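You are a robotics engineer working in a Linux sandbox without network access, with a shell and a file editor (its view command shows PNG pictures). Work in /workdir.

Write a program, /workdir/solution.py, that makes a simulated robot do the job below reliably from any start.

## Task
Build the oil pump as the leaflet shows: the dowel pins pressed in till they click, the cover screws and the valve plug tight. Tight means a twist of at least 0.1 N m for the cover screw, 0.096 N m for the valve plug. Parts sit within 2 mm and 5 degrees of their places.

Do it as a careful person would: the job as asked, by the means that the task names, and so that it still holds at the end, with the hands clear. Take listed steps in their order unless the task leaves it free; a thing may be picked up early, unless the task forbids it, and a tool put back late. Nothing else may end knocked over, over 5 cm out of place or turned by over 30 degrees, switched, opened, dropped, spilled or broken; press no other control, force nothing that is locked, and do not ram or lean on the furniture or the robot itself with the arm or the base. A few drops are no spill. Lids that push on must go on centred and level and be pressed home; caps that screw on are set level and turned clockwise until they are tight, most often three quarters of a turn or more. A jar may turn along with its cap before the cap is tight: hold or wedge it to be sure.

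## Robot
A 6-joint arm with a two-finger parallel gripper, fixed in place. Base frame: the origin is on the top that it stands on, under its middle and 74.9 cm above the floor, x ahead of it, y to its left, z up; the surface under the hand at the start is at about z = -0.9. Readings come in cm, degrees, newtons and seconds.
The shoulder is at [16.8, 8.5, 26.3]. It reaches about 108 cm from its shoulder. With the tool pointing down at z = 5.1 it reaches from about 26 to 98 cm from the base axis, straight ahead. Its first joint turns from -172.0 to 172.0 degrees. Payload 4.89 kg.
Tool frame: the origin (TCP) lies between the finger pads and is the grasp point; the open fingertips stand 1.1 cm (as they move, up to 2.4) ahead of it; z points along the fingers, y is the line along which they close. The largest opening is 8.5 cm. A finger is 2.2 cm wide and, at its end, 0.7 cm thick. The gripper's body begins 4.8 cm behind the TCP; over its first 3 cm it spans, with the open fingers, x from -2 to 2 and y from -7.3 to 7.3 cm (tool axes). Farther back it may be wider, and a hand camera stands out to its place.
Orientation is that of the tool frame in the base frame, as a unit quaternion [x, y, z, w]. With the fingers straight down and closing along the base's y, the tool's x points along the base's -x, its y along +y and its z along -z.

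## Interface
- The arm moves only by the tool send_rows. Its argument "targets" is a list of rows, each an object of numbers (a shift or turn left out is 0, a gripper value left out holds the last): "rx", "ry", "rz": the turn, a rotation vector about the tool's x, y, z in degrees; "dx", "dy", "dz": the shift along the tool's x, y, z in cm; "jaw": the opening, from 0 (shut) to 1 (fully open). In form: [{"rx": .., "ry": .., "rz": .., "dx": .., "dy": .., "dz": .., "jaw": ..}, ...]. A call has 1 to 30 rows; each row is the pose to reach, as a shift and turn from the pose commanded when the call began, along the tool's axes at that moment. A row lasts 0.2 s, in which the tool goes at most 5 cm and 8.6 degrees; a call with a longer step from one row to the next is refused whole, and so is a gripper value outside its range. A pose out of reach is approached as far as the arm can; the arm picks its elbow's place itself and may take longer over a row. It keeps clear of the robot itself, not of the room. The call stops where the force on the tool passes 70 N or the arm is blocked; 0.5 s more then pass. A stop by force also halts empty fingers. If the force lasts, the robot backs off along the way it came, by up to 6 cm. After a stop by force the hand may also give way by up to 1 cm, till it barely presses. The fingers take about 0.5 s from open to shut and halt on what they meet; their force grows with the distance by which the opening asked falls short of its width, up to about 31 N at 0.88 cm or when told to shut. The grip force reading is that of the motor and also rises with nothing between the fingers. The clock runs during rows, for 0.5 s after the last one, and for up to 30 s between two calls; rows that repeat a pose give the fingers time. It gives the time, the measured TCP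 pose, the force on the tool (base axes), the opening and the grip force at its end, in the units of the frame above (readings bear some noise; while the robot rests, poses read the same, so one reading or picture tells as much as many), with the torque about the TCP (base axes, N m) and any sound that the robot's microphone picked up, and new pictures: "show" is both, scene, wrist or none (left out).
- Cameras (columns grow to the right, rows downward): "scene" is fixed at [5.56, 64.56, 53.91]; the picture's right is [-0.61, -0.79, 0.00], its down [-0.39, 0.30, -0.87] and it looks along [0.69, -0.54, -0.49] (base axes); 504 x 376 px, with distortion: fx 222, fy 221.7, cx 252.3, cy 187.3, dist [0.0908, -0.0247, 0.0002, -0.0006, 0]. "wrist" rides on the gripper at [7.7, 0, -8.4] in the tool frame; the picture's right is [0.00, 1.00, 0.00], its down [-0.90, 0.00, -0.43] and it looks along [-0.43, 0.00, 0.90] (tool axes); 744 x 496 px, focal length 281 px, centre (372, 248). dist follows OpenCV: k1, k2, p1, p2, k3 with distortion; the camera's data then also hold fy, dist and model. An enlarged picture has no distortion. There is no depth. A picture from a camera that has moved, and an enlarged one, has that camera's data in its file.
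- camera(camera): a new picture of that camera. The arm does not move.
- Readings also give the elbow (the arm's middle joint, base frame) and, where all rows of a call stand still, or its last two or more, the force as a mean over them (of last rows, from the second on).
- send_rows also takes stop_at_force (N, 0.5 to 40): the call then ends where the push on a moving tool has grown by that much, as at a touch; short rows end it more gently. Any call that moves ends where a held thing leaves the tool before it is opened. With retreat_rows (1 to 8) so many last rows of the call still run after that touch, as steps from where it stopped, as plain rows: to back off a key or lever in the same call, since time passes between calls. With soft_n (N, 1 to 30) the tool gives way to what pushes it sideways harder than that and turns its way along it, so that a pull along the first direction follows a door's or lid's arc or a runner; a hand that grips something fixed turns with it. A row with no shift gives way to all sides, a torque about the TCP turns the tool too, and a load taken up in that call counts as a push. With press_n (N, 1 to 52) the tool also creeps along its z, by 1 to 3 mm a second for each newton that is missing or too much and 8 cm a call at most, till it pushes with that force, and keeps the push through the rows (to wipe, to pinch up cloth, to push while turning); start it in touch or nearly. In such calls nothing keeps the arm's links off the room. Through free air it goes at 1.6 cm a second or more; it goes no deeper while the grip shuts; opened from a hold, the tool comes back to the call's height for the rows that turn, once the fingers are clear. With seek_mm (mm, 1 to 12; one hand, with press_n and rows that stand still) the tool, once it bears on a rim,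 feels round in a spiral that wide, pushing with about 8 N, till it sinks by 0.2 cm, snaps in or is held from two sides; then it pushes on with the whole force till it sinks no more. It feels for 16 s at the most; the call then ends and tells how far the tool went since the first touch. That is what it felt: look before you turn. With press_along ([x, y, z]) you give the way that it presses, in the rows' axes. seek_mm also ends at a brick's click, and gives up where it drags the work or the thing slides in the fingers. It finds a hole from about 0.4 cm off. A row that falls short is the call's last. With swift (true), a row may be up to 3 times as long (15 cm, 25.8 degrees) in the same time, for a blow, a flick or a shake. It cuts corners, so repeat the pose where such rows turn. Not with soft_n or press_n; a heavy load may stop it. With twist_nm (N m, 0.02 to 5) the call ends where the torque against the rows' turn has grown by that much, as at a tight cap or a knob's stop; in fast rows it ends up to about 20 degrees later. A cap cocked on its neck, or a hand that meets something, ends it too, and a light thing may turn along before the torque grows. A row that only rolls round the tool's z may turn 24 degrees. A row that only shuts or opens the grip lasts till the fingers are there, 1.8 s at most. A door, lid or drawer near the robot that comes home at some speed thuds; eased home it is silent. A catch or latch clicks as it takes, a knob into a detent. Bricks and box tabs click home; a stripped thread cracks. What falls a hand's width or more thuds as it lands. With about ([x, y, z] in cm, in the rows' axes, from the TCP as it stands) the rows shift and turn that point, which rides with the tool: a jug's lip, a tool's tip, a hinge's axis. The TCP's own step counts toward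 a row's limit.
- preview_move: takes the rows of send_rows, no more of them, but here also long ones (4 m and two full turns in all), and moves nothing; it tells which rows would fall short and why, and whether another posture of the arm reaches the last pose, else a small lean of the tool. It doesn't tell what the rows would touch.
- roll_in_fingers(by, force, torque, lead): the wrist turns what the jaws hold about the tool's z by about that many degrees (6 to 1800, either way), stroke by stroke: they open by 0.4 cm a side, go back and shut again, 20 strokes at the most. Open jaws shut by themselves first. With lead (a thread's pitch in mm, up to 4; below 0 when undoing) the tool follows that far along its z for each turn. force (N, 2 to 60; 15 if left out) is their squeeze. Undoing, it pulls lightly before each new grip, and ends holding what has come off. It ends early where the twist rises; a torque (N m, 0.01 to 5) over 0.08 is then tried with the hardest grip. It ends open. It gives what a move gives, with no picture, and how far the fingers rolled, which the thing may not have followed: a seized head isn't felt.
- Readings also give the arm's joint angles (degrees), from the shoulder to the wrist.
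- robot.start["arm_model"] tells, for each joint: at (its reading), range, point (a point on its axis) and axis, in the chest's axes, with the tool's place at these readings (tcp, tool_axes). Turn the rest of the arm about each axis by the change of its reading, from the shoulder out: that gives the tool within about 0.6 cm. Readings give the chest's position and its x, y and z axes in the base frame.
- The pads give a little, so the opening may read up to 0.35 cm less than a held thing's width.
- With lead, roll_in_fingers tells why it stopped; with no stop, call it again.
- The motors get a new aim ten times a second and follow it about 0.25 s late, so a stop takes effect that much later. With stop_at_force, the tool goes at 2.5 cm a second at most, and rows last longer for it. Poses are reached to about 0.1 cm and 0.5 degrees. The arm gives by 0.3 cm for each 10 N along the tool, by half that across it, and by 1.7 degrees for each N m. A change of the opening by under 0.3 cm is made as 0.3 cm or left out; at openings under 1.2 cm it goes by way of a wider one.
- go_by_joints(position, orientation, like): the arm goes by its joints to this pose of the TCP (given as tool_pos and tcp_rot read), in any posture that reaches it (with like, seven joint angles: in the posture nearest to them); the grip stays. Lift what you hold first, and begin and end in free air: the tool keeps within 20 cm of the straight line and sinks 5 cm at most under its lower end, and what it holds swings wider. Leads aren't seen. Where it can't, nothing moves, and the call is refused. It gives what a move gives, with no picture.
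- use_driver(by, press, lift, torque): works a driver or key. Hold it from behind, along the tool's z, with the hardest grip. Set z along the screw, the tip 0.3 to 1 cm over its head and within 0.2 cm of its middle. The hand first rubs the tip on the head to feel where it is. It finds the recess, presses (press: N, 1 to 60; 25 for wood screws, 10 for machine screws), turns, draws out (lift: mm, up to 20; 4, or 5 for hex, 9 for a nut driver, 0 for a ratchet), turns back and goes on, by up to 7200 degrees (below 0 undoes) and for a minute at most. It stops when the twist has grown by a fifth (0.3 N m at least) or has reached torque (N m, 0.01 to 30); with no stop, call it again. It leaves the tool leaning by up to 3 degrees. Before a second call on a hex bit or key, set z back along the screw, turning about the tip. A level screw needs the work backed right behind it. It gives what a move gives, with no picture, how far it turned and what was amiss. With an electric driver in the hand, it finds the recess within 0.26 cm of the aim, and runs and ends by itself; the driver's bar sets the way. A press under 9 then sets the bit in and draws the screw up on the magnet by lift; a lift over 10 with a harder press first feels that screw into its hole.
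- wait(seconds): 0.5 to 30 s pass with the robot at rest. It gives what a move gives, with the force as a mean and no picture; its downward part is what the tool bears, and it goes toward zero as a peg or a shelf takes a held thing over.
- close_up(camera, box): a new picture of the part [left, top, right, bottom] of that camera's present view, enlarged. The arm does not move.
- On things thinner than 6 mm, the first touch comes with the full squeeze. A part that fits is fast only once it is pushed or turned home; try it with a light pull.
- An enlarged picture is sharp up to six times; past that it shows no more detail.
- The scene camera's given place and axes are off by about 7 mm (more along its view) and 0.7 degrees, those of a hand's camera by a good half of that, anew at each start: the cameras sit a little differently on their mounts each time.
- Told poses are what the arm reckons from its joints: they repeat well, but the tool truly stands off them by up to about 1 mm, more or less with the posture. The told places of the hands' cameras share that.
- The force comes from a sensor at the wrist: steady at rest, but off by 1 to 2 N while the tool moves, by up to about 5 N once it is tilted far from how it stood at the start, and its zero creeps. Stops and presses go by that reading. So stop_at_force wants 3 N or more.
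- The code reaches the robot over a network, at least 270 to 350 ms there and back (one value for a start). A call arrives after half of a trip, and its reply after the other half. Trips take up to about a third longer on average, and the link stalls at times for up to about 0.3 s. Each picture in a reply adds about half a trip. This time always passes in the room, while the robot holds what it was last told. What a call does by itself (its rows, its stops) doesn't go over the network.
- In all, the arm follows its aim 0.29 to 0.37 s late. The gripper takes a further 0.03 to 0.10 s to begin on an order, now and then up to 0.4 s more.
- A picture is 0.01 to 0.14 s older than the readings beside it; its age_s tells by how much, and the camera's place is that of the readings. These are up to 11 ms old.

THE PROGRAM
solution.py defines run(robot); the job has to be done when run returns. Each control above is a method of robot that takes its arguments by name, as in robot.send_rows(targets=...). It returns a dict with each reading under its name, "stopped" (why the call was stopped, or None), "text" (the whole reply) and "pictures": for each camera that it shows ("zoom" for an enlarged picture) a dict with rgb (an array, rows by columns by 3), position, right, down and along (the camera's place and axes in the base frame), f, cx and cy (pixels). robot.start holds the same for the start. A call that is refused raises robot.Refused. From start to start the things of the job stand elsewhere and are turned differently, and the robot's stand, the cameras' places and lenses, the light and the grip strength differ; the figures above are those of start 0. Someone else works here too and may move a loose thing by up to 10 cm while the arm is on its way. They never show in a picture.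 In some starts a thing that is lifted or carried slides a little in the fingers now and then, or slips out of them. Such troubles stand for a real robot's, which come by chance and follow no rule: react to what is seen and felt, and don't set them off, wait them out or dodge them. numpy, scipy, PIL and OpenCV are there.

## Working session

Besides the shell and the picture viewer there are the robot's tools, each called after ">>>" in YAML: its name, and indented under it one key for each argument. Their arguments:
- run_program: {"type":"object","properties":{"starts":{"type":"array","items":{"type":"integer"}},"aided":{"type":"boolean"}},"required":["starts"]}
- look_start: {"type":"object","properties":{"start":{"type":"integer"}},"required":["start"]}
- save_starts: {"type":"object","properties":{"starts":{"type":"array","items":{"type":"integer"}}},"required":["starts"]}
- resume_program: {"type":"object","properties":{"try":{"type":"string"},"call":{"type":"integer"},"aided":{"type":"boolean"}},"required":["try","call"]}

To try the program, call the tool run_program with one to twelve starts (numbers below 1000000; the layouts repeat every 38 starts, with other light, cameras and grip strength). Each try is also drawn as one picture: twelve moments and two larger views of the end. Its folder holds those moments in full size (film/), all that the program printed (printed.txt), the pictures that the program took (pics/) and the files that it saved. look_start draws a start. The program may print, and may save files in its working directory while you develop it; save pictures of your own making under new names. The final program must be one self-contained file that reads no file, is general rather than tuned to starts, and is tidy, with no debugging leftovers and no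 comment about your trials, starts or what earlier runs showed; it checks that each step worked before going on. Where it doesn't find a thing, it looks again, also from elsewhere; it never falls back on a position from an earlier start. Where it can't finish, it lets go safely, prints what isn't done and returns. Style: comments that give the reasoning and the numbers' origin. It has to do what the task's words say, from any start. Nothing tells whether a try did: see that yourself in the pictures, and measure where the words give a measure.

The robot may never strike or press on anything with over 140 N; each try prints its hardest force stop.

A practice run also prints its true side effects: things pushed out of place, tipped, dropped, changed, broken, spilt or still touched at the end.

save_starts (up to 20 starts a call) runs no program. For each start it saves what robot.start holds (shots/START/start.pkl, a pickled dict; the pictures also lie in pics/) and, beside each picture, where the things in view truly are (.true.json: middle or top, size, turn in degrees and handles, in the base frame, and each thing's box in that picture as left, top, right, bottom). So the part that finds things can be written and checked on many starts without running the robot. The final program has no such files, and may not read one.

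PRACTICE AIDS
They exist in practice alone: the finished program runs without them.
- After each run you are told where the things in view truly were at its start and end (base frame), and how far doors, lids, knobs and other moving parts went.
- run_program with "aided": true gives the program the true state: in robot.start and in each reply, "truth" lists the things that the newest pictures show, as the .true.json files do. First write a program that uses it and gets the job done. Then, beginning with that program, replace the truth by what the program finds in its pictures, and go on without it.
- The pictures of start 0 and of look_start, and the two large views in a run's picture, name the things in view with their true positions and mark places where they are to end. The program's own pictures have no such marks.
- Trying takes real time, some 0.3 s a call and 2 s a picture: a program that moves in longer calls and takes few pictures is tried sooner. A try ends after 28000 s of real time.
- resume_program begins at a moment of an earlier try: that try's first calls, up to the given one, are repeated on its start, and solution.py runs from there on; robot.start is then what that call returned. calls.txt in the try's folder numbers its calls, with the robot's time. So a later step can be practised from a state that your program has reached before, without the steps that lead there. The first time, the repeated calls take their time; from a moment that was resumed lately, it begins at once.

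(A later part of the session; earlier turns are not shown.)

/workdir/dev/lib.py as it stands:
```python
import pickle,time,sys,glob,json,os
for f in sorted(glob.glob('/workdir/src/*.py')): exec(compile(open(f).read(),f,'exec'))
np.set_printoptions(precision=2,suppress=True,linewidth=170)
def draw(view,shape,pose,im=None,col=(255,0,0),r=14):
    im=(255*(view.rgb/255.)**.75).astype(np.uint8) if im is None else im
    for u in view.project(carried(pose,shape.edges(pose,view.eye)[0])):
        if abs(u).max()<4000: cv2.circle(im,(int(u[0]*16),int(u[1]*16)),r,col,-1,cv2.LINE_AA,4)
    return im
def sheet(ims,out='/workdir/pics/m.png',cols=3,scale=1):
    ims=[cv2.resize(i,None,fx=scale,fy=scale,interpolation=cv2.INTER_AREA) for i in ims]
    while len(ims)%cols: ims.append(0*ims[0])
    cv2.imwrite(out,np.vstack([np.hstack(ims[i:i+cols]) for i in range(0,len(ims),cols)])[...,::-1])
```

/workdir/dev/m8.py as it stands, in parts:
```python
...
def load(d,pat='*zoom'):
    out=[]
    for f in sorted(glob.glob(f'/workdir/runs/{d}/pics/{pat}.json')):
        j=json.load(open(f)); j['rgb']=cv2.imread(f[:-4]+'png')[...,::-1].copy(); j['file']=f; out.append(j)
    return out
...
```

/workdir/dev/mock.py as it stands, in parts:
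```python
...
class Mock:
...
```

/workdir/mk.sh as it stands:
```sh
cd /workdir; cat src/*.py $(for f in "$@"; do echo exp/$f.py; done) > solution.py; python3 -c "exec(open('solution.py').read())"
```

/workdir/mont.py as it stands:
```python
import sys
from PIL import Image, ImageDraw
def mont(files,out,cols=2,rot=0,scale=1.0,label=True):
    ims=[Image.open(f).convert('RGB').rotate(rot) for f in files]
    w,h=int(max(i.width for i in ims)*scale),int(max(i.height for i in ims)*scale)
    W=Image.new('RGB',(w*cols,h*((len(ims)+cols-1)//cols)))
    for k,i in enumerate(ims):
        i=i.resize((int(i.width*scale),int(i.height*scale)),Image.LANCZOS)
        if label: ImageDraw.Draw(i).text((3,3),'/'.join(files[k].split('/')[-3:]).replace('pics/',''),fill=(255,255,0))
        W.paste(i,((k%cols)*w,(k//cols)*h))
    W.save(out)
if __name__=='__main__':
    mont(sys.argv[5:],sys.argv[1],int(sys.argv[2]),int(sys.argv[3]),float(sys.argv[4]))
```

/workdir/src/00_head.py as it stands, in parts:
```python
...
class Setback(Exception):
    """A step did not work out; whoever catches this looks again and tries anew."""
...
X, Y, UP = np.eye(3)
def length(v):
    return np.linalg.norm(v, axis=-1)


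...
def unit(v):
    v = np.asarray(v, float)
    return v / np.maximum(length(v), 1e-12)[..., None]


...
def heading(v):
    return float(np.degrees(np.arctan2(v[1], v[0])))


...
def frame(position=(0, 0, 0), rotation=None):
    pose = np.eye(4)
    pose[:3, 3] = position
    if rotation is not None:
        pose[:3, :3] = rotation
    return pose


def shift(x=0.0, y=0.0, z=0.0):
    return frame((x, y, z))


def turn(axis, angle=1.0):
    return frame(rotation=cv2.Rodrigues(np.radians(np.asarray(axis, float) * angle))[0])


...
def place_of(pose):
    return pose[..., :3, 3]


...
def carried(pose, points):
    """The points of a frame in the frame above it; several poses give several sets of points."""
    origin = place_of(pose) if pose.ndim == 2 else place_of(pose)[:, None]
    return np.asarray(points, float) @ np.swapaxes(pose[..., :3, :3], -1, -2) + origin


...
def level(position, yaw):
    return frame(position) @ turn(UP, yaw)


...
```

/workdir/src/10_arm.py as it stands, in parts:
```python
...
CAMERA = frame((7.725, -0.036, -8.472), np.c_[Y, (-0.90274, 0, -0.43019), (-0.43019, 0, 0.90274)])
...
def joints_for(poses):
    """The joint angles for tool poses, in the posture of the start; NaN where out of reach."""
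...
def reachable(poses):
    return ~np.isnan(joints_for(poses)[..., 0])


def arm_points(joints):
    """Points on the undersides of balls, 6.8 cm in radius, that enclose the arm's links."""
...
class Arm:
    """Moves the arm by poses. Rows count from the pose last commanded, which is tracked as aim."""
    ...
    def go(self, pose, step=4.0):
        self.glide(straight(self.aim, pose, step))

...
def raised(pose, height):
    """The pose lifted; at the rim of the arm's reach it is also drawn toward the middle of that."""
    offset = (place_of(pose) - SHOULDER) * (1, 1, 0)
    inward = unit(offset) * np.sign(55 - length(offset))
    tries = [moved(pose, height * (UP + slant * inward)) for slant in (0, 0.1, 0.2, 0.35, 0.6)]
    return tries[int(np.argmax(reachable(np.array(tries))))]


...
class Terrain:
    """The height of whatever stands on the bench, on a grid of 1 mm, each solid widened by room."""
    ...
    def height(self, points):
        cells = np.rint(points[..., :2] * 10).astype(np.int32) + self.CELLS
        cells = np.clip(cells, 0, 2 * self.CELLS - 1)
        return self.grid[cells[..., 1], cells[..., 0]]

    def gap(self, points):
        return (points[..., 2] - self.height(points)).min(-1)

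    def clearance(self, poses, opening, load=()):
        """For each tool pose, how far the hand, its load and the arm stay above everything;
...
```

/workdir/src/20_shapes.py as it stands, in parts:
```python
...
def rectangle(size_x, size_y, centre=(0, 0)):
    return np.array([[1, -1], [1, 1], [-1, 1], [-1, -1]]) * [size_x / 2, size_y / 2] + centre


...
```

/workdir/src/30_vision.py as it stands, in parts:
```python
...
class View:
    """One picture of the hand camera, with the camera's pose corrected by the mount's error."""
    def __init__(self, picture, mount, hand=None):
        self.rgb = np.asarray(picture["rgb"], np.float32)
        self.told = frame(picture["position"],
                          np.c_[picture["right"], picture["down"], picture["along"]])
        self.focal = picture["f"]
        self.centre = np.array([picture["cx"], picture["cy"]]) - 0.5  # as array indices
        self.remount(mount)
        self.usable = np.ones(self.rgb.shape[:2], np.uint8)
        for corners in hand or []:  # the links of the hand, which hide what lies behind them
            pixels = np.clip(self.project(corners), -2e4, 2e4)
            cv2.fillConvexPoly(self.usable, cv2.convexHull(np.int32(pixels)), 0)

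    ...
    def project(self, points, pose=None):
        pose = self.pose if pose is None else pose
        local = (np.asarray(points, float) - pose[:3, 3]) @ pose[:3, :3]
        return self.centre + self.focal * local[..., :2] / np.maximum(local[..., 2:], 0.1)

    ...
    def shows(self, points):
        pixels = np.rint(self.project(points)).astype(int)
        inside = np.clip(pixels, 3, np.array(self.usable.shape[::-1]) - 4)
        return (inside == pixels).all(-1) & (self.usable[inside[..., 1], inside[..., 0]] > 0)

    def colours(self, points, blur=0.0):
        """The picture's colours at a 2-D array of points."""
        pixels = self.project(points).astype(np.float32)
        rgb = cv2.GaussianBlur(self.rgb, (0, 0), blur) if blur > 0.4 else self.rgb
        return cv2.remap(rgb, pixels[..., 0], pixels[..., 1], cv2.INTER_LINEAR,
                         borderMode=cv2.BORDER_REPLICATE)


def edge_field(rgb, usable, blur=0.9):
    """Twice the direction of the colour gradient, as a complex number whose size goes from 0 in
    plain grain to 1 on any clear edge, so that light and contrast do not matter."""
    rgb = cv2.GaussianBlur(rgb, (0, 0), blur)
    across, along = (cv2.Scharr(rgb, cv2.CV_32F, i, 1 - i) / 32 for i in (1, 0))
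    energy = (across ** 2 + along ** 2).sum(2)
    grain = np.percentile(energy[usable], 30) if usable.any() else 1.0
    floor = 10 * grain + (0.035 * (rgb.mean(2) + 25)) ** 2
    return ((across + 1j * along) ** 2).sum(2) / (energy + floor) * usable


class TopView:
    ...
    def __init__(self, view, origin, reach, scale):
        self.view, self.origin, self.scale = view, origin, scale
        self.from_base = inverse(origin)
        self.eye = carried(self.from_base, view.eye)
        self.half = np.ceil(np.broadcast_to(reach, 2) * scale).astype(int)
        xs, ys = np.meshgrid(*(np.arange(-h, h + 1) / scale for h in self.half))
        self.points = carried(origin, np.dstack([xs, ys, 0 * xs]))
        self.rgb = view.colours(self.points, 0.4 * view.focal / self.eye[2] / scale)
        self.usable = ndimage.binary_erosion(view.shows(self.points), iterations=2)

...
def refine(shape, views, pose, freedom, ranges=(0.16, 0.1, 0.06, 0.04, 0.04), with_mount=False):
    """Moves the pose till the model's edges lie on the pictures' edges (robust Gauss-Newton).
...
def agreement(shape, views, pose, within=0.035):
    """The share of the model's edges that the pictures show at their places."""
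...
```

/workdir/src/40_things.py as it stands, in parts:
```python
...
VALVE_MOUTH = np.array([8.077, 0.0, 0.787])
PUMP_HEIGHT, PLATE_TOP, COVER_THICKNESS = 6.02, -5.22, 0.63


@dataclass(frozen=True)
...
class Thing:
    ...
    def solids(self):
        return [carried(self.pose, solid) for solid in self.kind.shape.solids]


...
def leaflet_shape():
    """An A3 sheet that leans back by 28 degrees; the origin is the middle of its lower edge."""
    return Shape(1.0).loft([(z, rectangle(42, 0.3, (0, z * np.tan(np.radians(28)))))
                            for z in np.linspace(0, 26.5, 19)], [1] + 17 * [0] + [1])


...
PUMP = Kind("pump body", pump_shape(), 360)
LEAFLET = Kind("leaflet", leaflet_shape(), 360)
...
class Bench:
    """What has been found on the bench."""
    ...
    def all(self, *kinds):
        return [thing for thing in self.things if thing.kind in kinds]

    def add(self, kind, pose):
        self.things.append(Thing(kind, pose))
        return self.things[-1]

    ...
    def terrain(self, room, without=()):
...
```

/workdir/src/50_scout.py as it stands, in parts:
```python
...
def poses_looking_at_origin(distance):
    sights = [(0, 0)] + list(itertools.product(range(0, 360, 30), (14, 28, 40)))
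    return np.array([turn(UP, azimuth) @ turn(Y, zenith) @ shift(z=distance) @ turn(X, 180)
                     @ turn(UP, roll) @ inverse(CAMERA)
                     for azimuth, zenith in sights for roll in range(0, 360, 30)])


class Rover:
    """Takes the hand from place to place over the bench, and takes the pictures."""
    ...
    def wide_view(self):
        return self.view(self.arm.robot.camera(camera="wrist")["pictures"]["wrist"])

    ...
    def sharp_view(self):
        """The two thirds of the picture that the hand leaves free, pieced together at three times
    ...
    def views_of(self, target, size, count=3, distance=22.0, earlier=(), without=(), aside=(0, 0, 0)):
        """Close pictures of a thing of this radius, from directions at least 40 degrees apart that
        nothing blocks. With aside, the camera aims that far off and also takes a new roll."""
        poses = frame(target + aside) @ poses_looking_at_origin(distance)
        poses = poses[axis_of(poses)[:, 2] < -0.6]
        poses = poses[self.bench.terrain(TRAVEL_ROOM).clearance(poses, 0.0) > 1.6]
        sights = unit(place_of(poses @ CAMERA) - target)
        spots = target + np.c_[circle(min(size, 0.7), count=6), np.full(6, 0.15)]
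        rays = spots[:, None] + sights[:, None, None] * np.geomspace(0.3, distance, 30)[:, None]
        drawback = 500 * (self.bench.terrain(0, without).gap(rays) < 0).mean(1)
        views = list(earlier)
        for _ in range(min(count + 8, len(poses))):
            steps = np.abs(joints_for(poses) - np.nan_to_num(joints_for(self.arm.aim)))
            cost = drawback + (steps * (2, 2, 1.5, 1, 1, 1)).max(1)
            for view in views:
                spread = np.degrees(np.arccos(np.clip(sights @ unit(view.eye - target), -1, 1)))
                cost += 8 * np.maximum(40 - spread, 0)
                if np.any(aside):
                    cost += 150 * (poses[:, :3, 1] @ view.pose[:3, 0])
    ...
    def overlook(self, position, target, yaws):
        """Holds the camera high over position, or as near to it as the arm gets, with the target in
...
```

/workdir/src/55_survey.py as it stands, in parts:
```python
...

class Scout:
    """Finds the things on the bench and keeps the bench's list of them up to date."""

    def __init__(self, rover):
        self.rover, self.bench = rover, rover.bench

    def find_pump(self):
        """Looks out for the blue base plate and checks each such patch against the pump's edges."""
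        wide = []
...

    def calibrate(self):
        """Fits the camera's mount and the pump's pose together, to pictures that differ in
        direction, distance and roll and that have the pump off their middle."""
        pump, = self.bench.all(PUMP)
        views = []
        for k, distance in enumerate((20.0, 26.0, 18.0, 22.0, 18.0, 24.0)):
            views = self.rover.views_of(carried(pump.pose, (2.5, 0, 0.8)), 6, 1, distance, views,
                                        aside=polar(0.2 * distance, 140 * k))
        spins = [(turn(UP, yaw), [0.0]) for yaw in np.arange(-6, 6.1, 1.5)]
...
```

```bash
cd /workdir && ls runs/028_start39/pics | tr '\n' ' '; cat runs/028_start39/pics/*wrist.json | head -c 500; python3 mont.py pics/m.png 3 0 0.8 runs/028_start39/pics/*wrist.png
```

```text
000_scene.json 000_scene.png 000_wrist.json 000_wrist.png 004_wrist.json 004_wrist.png 008_wrist.json 008_wrist.png 013_wrist.json 013_wrist.png 016_wrist.json 016_wrist.png 020_wrist.json 020_wrist.png {"position": [46.62, 30.07, 43.6], "right": [0.0018, 1.0, -0.0027], "down": [0.9024, -0.0006, 0.4307], "along": [0.4307, -0.0031, -0.9024], "f": 281.2, "cx": 372.0, "cy": 248.0, "age_s": 0.03}{"position": [42.58, 29.82, 51.98], "right": [-0.5722, 0.8201, -0.0037], "down": [0.7645, 0.535, 0.3595], "along": [0.2969, 0.2028, -0.9331], "f": 281.2, "cx": 372.0, "cy": 248.0, "age_s": 0.047}{"position": [52.03, 0.02, 51.88], "right": [0.0033, 1.0, 0.0027], "down": [0.9311, -0.004, 0.3646], "along": [0.
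```

View /workdir/pics/m.png

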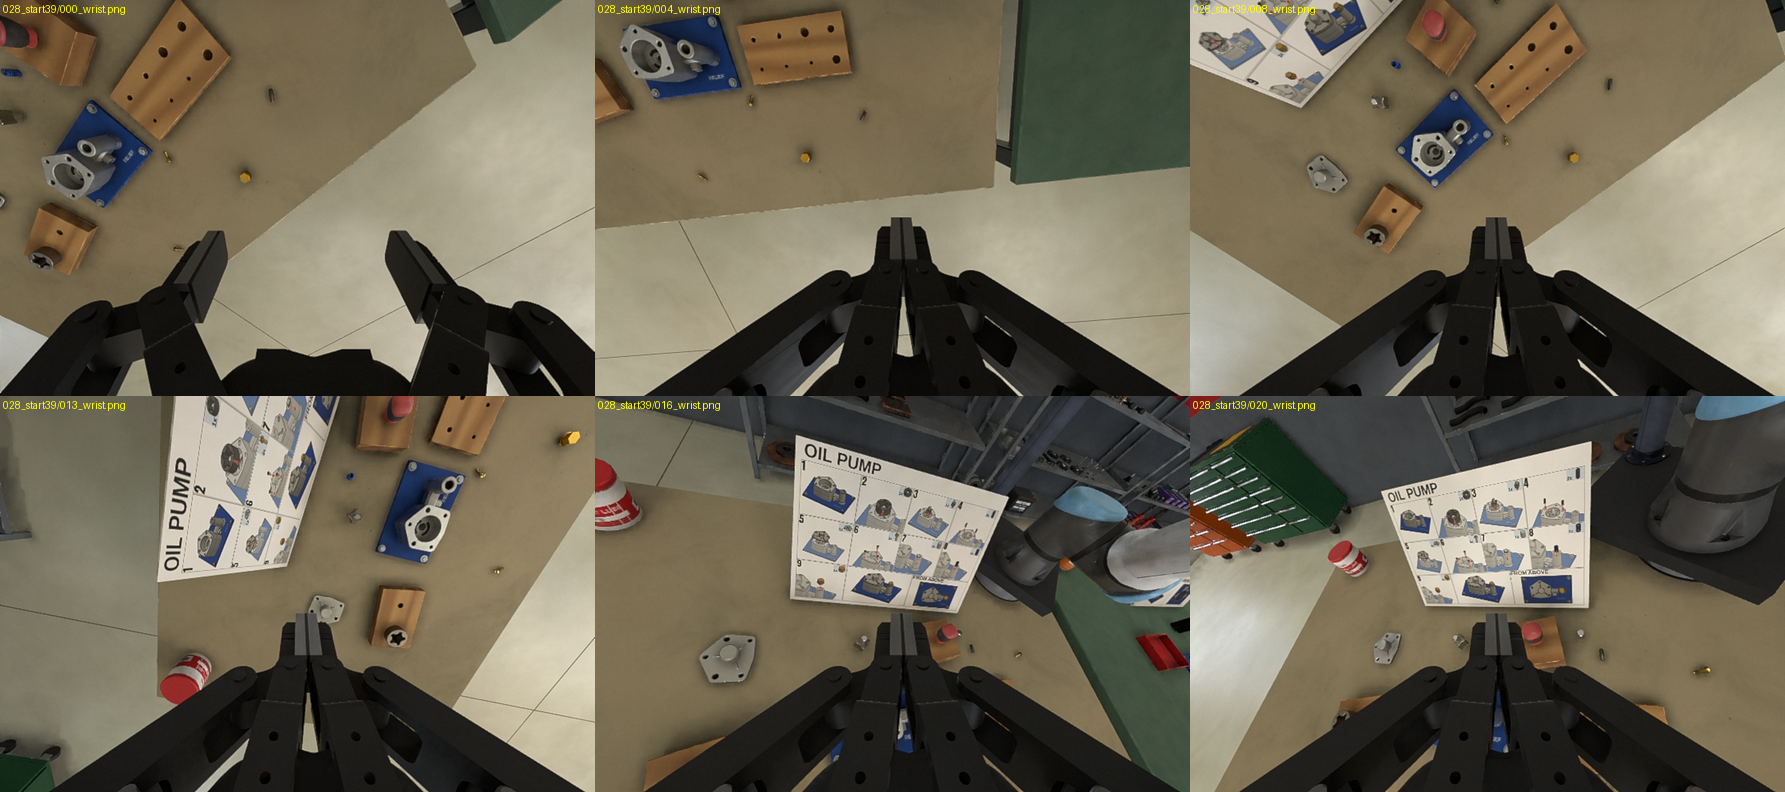

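```bash
cd /workdir && python3 - <<'E'
s=open('src/55_survey.py').read()
s=s.replace('''class Scout:''','''def leaflet_in(views, side):
    """The leaflet's likeliest pose on the +y side of a level frame: the one whose outline has bright
    paper inside and something darker outside."""
    sheet = turn(X, 90 - LEAFLET_LEAN) @ shift(y=15)
    rim = np.vstack([np.linspace(a, b, 10)[1:-1] for a, b in
                     zip(rectangle(2, 2), np.roll(rectangle(2, 2), 1, 0))])
    inside, outside = (carried(sheet, np.c_[rim * (21 + by, 15 + by), 0 * rim[:, 0]]) for by in (-1.3, 1.3))
    places = np.array([shift(x, y) for x in np.arange(-30, 40, 1.25) for y in np.arange(10, 55, 1.25)])
    papers = [np.log(ndimage.grey_closing(view.rgb.min(2), 9) + 15) for view in views]
    best = []
    for yaw in range(-45, 46, 3):
        poses, score = side @ places @ turn(UP, yaw), 0
        for view, paper in zip(views, papers):
            within, without = carried(poses, inside), carried(poses, outside)
            contrast = view.sample(paper, within) - view.sample(paper, without)
            score += (np.tanh(3 * contrast) * view.shows(within) * view.shows(outside @ np.eye(3) * 0 + without)).mean(1)
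        best.append((score.max(), poses[score.argmax()]))
    return max(best, key=lambda item: item[0])[1]


class Scout:''').replace("outside @ np.eye(3) * 0 + without","without")
s=s.replace('''    def calibrate(self):''','''    def find_leaflet(self):
        """The leaflet is the one tall thing near. It faces the worker, who reads the plate's label
        from -y, so that side of the pump is looked at first."""
        for quarter in 0, 90, -90, 180:
            side = self.bench.pump @ shift(z=-PUMP_HEIGHT) @ turn(UP, quarter)
            views = []
            for x in -12, 22, 5:
                self.rover.overlook(carried(side, (x, -2, 48)), carried(side, (5, 33, 12)),
                                    heading(side[:3, 1]) + np.arange(0, 360, 45))
                views.append(self.rover.wide_view())
                if len(views) > 1:
                    pose = refine(LEAFLET.shape, views, leaflet_in(views, side), [2, 3, 4], (1.5, 1, 0.7))
                    print("leaflet", carried(pose, (0, 9.3, 13)), heading(pose[:3, 0]), agreement(LEAFLET.shape, views, pose, 0.8))
                    if agreement(LEAFLET.shape, views, pose, 0.8) > 0.5:
                        self.bench.add(LEAFLET, pose)
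                        return views
        raise Setback("the leaflet was not found")

    def calibrate(self):''')
open('src/55_survey.py','w').write(s)
s=open('src/30_vision.py').read()
a=s.index("    def colours(self"); b=s.index("def edge_field")
s=s[:a]+'''    def sample(self, image, points):
        """The values of the picture, or of an image made from it, at a 2-D array of points."""
        pixels = self.project(points).astype(np.float32)
        return cv2.remap(image, pixels[..., 0], pixels[..., 1], cv2.INTER_LINEAR,
                         borderMode=cv2.BORDER_REPLICATE)

    def blurred(self, width):
        """The picture blurred by about so many pixels."""
        width = round(2 * width) / 2
        if width not in self._blurred:
            self._blurred[width] = cv2.GaussianBlur(self.rgb, (0, 0), width)
        return self._blurred[width]


'''+s[b:]
s=s.replace('''        self.told = frame(''','''        self._blurred = {0: self.rgb}
        self.told = frame(''')
s=s.replace("view.colours(self.points, 0.4 * view.focal / self.eye[2] / scale)","view.sample(view.blurred(0.4 * view.focal / self.eye[2] / scale), self.points)")
open('src/30_vision.py','w').write(s)
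s=open('src/40_things.py').read()
s=s.replace("np.radians(28)","np.radians(LEAFLET_LEAN)").replace('''6.02, -5.22, 0.63
''','''6.02, -5.22, 0.63
LEAFLET_LEAN = 28.0
''').replace("that leans back by 28 degrees","that leans back")
open('src/40_things.py','w').write(s)
E
cat > exp/c1.py <<'E'
import pickle
np.set_printoptions(precision=2,suppress=True,linewidth=170,legacy='1.25')
def pack(v): return dict(rgb=np.uint8(v.rgb),told=v.told,focal=v.focal,centre=v.centre,usable=v.usable)
def run(robot):
    arm=Arm(robot); bench=Bench(); rover=Rover(arm,bench); sc=Scout(rover)
    arm.go(raised(arm.aim,max(1,38-arm.pose[2,3])))
    wide=sc.find_pump(); front=sc.find_leaflet(); bench.unseen=11
    sc.calibrate(); P=bench.pump; y=heading(P[:3,0]); sharp=[]
    for x,yy in((-22,-10),(5,12),(32,-10),(32,12),(5,-14),(-22,12)):
        rover.overlook(carried(P,(x,yy,38)),carried(P,(x*.7+1.5,1,-6)),[y+90,y+270]); sharp.append(rover.sharp_view())
    pickle.dump(dict(wide=[pack(v) for v in wide],front=[pack(v) for v in front],sharp=[pack(v) for v in sharp],mount=rover.mount,pump=P,leaflet=bench.all(LEAFLET)[0].pose),open('survey.pkl','wb'))
E
bash mk.sh c1; df -h /workdir | tail -1
```

```text
/dev/vda        252G  2.3G   79G   3% /
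```

>>> run_program:
  starts: [43]
  aided: true

```text
start 43: the program crashed; ended at 33 s after 23 calls; force stops 0; side effects: none; picture: runs/029_start43/film.png
truly, at the start (base frame, cm): outer rotor middle [81.7, -28.4, 3.8], turned 124.0 degrees; inner rotor middle [59.6, -6.0, 1.7], turned -154.0 degrees; pump cover middle [54.8, -28.1, 1.2], turned 34.0 degrees; relief plunger middle [61.5, 1.3, 0.4], turned -139.0 degrees; relief spring middle [40.1, -0.1, 0.8], turned -167.0 degrees; dowel pin middle [43.8, 5.4, 0.1], turned 90.0 degrees; dowel pin middle [70.6, 0.5, 0.1], turned 0.0 degrees; cover screw middle [80.3, -5.7, 0.1], turned 30.0 degrees; cover screw middle [54.1, -14.4, 0.1], turned 158.0 degrees; valve plug middle [52.2, 25.0, 0.8], turned 89.0 degrees; stubby screwdriver middle [44.8, -9.3, 5.3], turned -139.0 degrees; screw block middle [52.6, 9.2, 0.6], turned 129.0 degrees; screwdriver stand middle [45.1, -9.1, 1.8], turned 126.0 degrees
truly, at the end (base frame, cm): outer rotor middle [81.7, -28.4, 3.8], turned 124.0 degrees; inner rotor middle [59.6, -6.0, 1.7], turned -154.0 degrees; pump cover middle [54.8, -28.1, 1.2], turned 34.0 degrees; relief plunger middle [61.5, 1.3, 0.4], turned -139.0 degrees; relief spring middle [40.1, -0.1, 0.8], turned -167.0 degrees; dowel pin middle [43.8, 5.4, 0.1], turned 90.0 degrees; dowel pin middle [70.6, 0.5, 0.1], turned 0.0 degrees; cover screw middle [32.1, 13.1, 0.1], turned 117.0 degrees; cover screw middle [80.3, -5.7, 0.1], turned 30.0 degrees; cover screw middle [54.1, -14.4, 0.1], turned 158.0 degrees; valve plug middle [52.2, 25.0, 0.8], turned 89.0 degrees; stubby screwdriver middle [44.8, -9.3, 5.3], turned -139.0 degrees; screwdriver stand middle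 [45.1, -9.1, 1.8], turned 126.0 degrees; screw block middle [52.6, 9.2, 0.6], turned 129.0 degrees; leaflet middle [35.6, -33.1, 13.0], turned 131.0 degrees; rotor block middle [80.8, -24.7, 1.2], turned 104.0 degrees
pump [ 62.  -10.5   0. ] 0.50851315 [ 67.6  -10.9    5.52] 130.0
leaflet [ 35.27 -33.49  12.5 ] 131.34247800522795 0.9682958275230331
Traceback (most recent call last):
  File "solution.py", line 1211, in run
    sc.calibrate(); P=bench.pump; y=heading(P[:3,0]); sharp=[]
    ~~~~~~~~~~~~^^
  File "solution.py", line 1177, in calibrate
    views = self.rover.views_of(carried(pump.pose, (2.5, 0, 0.8)), 6, 1, distance, views,
  File "solution.py", line 1056, in views_of
    raise Setback("the camera cannot be brought near")
<run_path>.Setback: the camera cannot be brought near
```

```bash
cd /workdir; cat >> dev/lib.py <<'E'
def unpack(d,mount):
    T=d['told']; v=View(dict(rgb=d['rgb'],position=T[:3,3],right=T[:3,0],down=T[:3,1],along=T[:3,2],f=d['focal'],cx=d['centre'][0]+.5,cy=d['centre'][1]+.5),mount); v.usable=d['usable']; return v
def survey_data(start):
    d=pickle.load(open(sorted(glob.glob(f'/workdir/runs/*_start{start}/survey.pkl'))[-1],'rb'))
    for k in('wide','front','sharp'): d[k]=[unpack(x,d['mount']) for x in d[k]]
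    return d
E
python3 - <<'E'
exec(open('/workdir/dev/lib.py').read())
d=survey_data(43)
sheet([draw(v,LEAFLET.shape,d['leaflet'],draw(v,PUMP.shape,d['pump']),r=50)//(2-v.usable[...,None]) for v in d['sharp']],cols=2,scale=.42)
E
```

```text
Traceback (most recent call last):
  File "<stdin>", line 2, in <module>
  File "<string>", line 16, in survey_data
IndexError: list index out of range
```

View /workdir/pics/m.png

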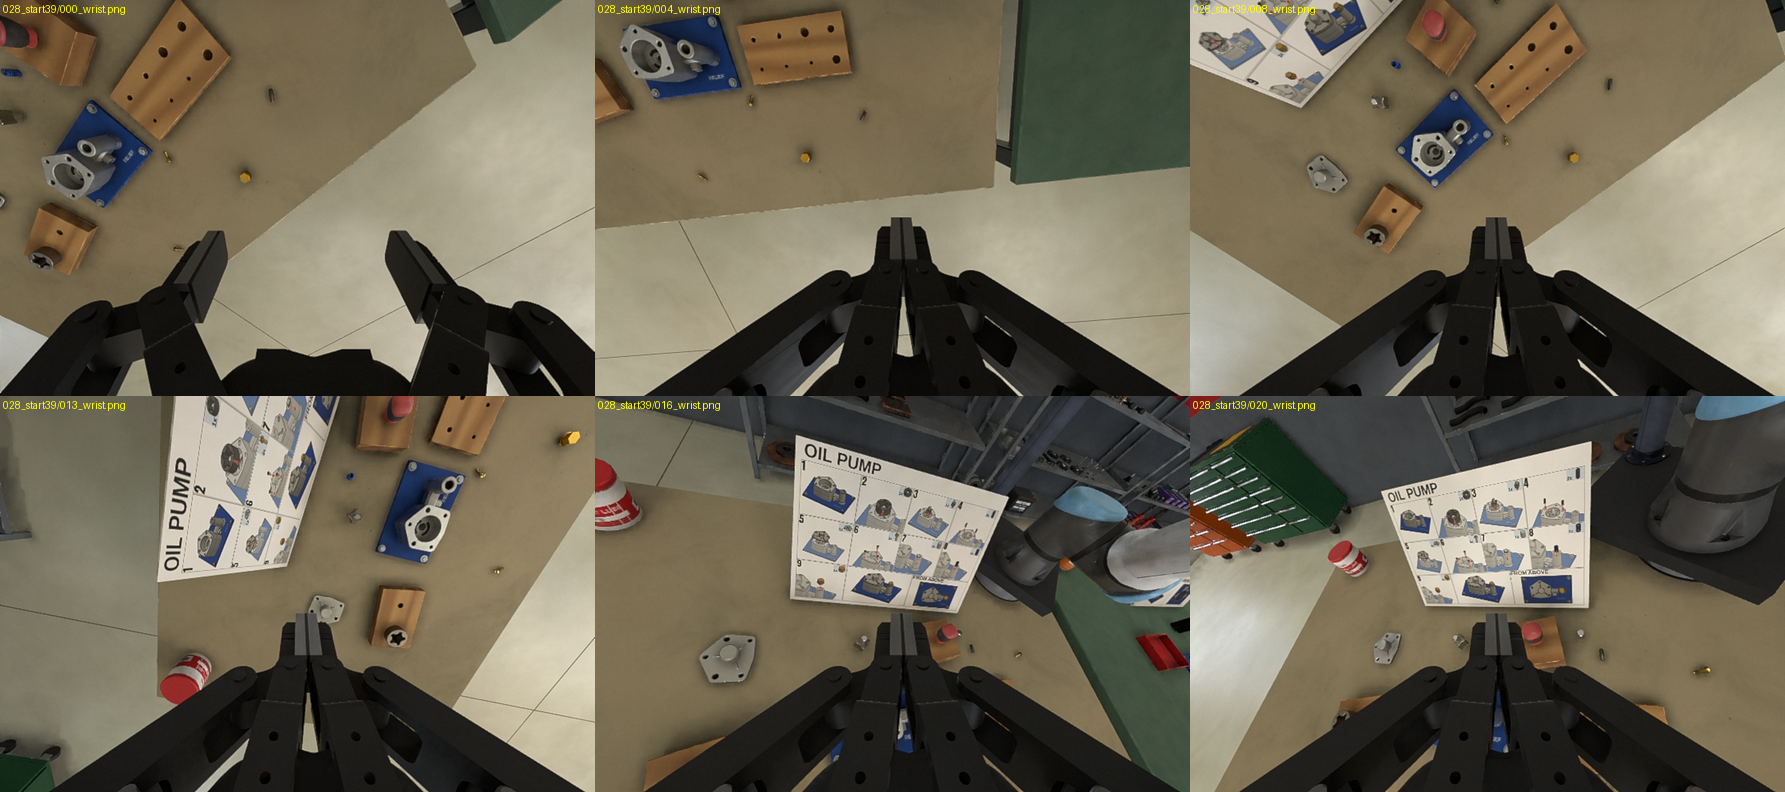

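```bash
cd /workdir; tail -8 runs/029_start43/calls.txt | tr '\n' ';'; python3 - <<'E'
__name__='x'
exec(open('/workdir/dev/mock.py').read())
arm=Arm(Mock(5)); b=Bench(); r=Rover(arm,b); arm.go(raised(arm.aim,12)); b.unseen=11
P=b.add(PUMP,level((67.6,-10.9,5.52),130)).pose; b.add(LEAFLET,level((35.27,-33.49,-.5),131.3)@shift(y=-9.3))
poses=frame(carried(P,(2.5,0,.8)))@poses_looking_at_origin(20.)
t=b.terrain(2); c=t.clearance(poses,0.); print(len(poses),np.percentile(c,[10,50,90,100]))
J=joints_for(poses[reachable(poses)]); A=arm_points(J); g=(A[...,2]-t.height(A)).reshape(len(J),20,-1).min(2); print(np.median(g,0)); print(np.max(g,0)); print(J[0])
b.unseen=0
for room in(0,.5,1,2):
    t=Terrain(0,b.all(LEAFLET)[0].solids(),room); g=(A[...,2]-t.height(A)).reshape(len(J),20,-1).min(2); print(room,np.percentile(g.min(1),[10,50,90]))
print(carried(b.all(LEAFLET)[0].pose,[(-21,14,26.5),(21,14,26.5)]))
E
```

```text
16 21.6 s camera;17 22.9 s preview_move;18 25.6 s send_rows;19 27.0 s send_rows;20 27.2 s close_up;21 27.8 s preview_move;22 32.9 s send_rows;23 33.2 s close_up;444 [-4.22  0.84  2.1   2.38]
[ 9.   14.91 20.98 27.79 33.2  38.04 43.93 39.61 35.5  31.84 28.84 25.71 21.56 18.02 18.02 18.74 18.74 18.74 17.96 16.62]
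[ 9.   15.69 22.57 29.81 37.58 45.18 52.17 50.47 44.58 38.9  34.64 30.82 27.3  23.95 23.95 23.95 23.95 23.95 22.8  22.24]
[-32.79  30.4   95.96 111.89  68.8   54.49]
0 [ 8.29 19.5  19.5 ]
0.5 [ 7.21 19.5  19.5 ]
1 [ 6.29 19.5  19.5 ]
2 [ 4.8 19.5 19.5]
[[ 45.6  -52.37  26.  ]
 [ 17.88 -20.82  26.  ]]
```

```bash
cd /workdir; python3 - <<'E'
s=open('src/50_scout.py').read()
s=s.replace('''        poses = frame(target + aside) @ poses_looking_at_origin(distance)
''','''        poses = frame(target + aside) @ np.vstack([poses_looking_at_origin(distance + more)
                                                   for more in (0, 4, 10)])
''')
s=s.replace('''        sights = unit(place_of(poses @ CAMERA) - target)
''','''        eyes = place_of(poses @ CAMERA)
        sights = unit(eyes - target)
''')
s=s.replace('''        drawback = 500 * (self.bench.terrain(0, without).gap(rays) < 0).mean(1)
''','''        hidden = (self.bench.terrain(0, without).gap(rays) < 0).mean(1)
        drawback = 500 * hidden + 12 * length(eyes - target)  # costs count as degrees of joint travel
''')
open('src/50_scout.py','w').write(s)
E
bash mk.sh c1
```

```text
(no output)
```

>>> run_program:
  starts: [43]
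  aided: true

```text
start 43: the program ran to its end; ended at 87 s after 88 calls; force stops 0; side effects: none; picture: runs/030_start43/film.png
truly, at the start (base frame, cm): outer rotor middle [81.7, -28.4, 3.8], turned 124.0 degrees; inner rotor middle [59.6, -6.0, 1.7], turned -154.0 degrees; pump cover middle [54.8, -28.1, 1.2], turned 34.0 degrees; relief plunger middle [61.5, 1.3, 0.4], turned -139.0 degrees; relief spring middle [40.1, -0.1, 0.8], turned -167.0 degrees; dowel pin middle [43.8, 5.4, 0.1], turned 90.0 degrees; dowel pin middle [70.6, 0.5, 0.1], turned 0.0 degrees; cover screw middle [80.3, -5.7, 0.1], turned 30.0 degrees; cover screw middle [54.1, -14.4, 0.1], turned 158.0 degrees; valve plug middle [52.2, 25.0, 0.8], turned 89.0 degrees; stubby screwdriver middle [44.8, -9.3, 5.3], turned -139.0 degrees; screw block middle [52.6, 9.2, 0.6], turned 129.0 degrees; screwdriver stand middle [45.1, -9.1, 1.8], turned 126.0 degrees
truly, at the end (base frame, cm): outer rotor middle [81.7, -28.4, 3.8], turned 124.0 degrees; inner rotor middle [59.6, -6.0, 1.7], turned -154.0 degrees; pump cover middle [54.8, -28.1, 1.2], turned 34.0 degrees; relief plunger middle [61.5, 1.3, 0.4], turned -139.0 degrees; relief spring middle [40.1, -0.1, 0.8], turned -167.0 degrees; dowel pin middle [43.8, 5.4, 0.1], turned 90.0 degrees; dowel pin middle [70.6, 0.5, 0.1], turned 0.0 degrees; cover screw middle [32.1, 13.1, 0.1], turned 117.0 degrees; cover screw middle [80.3, -5.7, 0.1], turned 30.0 degrees; cover screw middle [54.1, -14.4, 0.1], turned 158.0 degrees; valve plug middle [52.2, 25.0, 0.8], turned 89.0 degrees; rotor block middle [80.8, -24.7, 1.2], turned 104.0 degrees
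pump [ 62.  -10.5   0. ] 0.50827926 [ 67.6  -10.9    5.52] 130.0
leaflet [ 35.27 -33.5   12.5 ] 131.36212426145295 0.9676811967177755
calibrated [ 67.81 -11.05   5.72] 129.29479236553374 [-0.27 -0.26 -0.5 ] [-0.5   0.4  -0.03] [0.69, 0.82, 0.73, 0.78, 0.77, 0.71]
```

```bash
cd /workdir; python3 - <<'E'
exec(open('/workdir/dev/lib.py').read())
d=survey_data(43)
sheet([draw(v,LEAFLET.shape,d['leaflet'],draw(v,PUMP.shape,d['pump']),r=50)//(2-v.usable[...,None]) for v in d['sharp']],cols=2,scale=.42)
E
```

```text
(no output)
```

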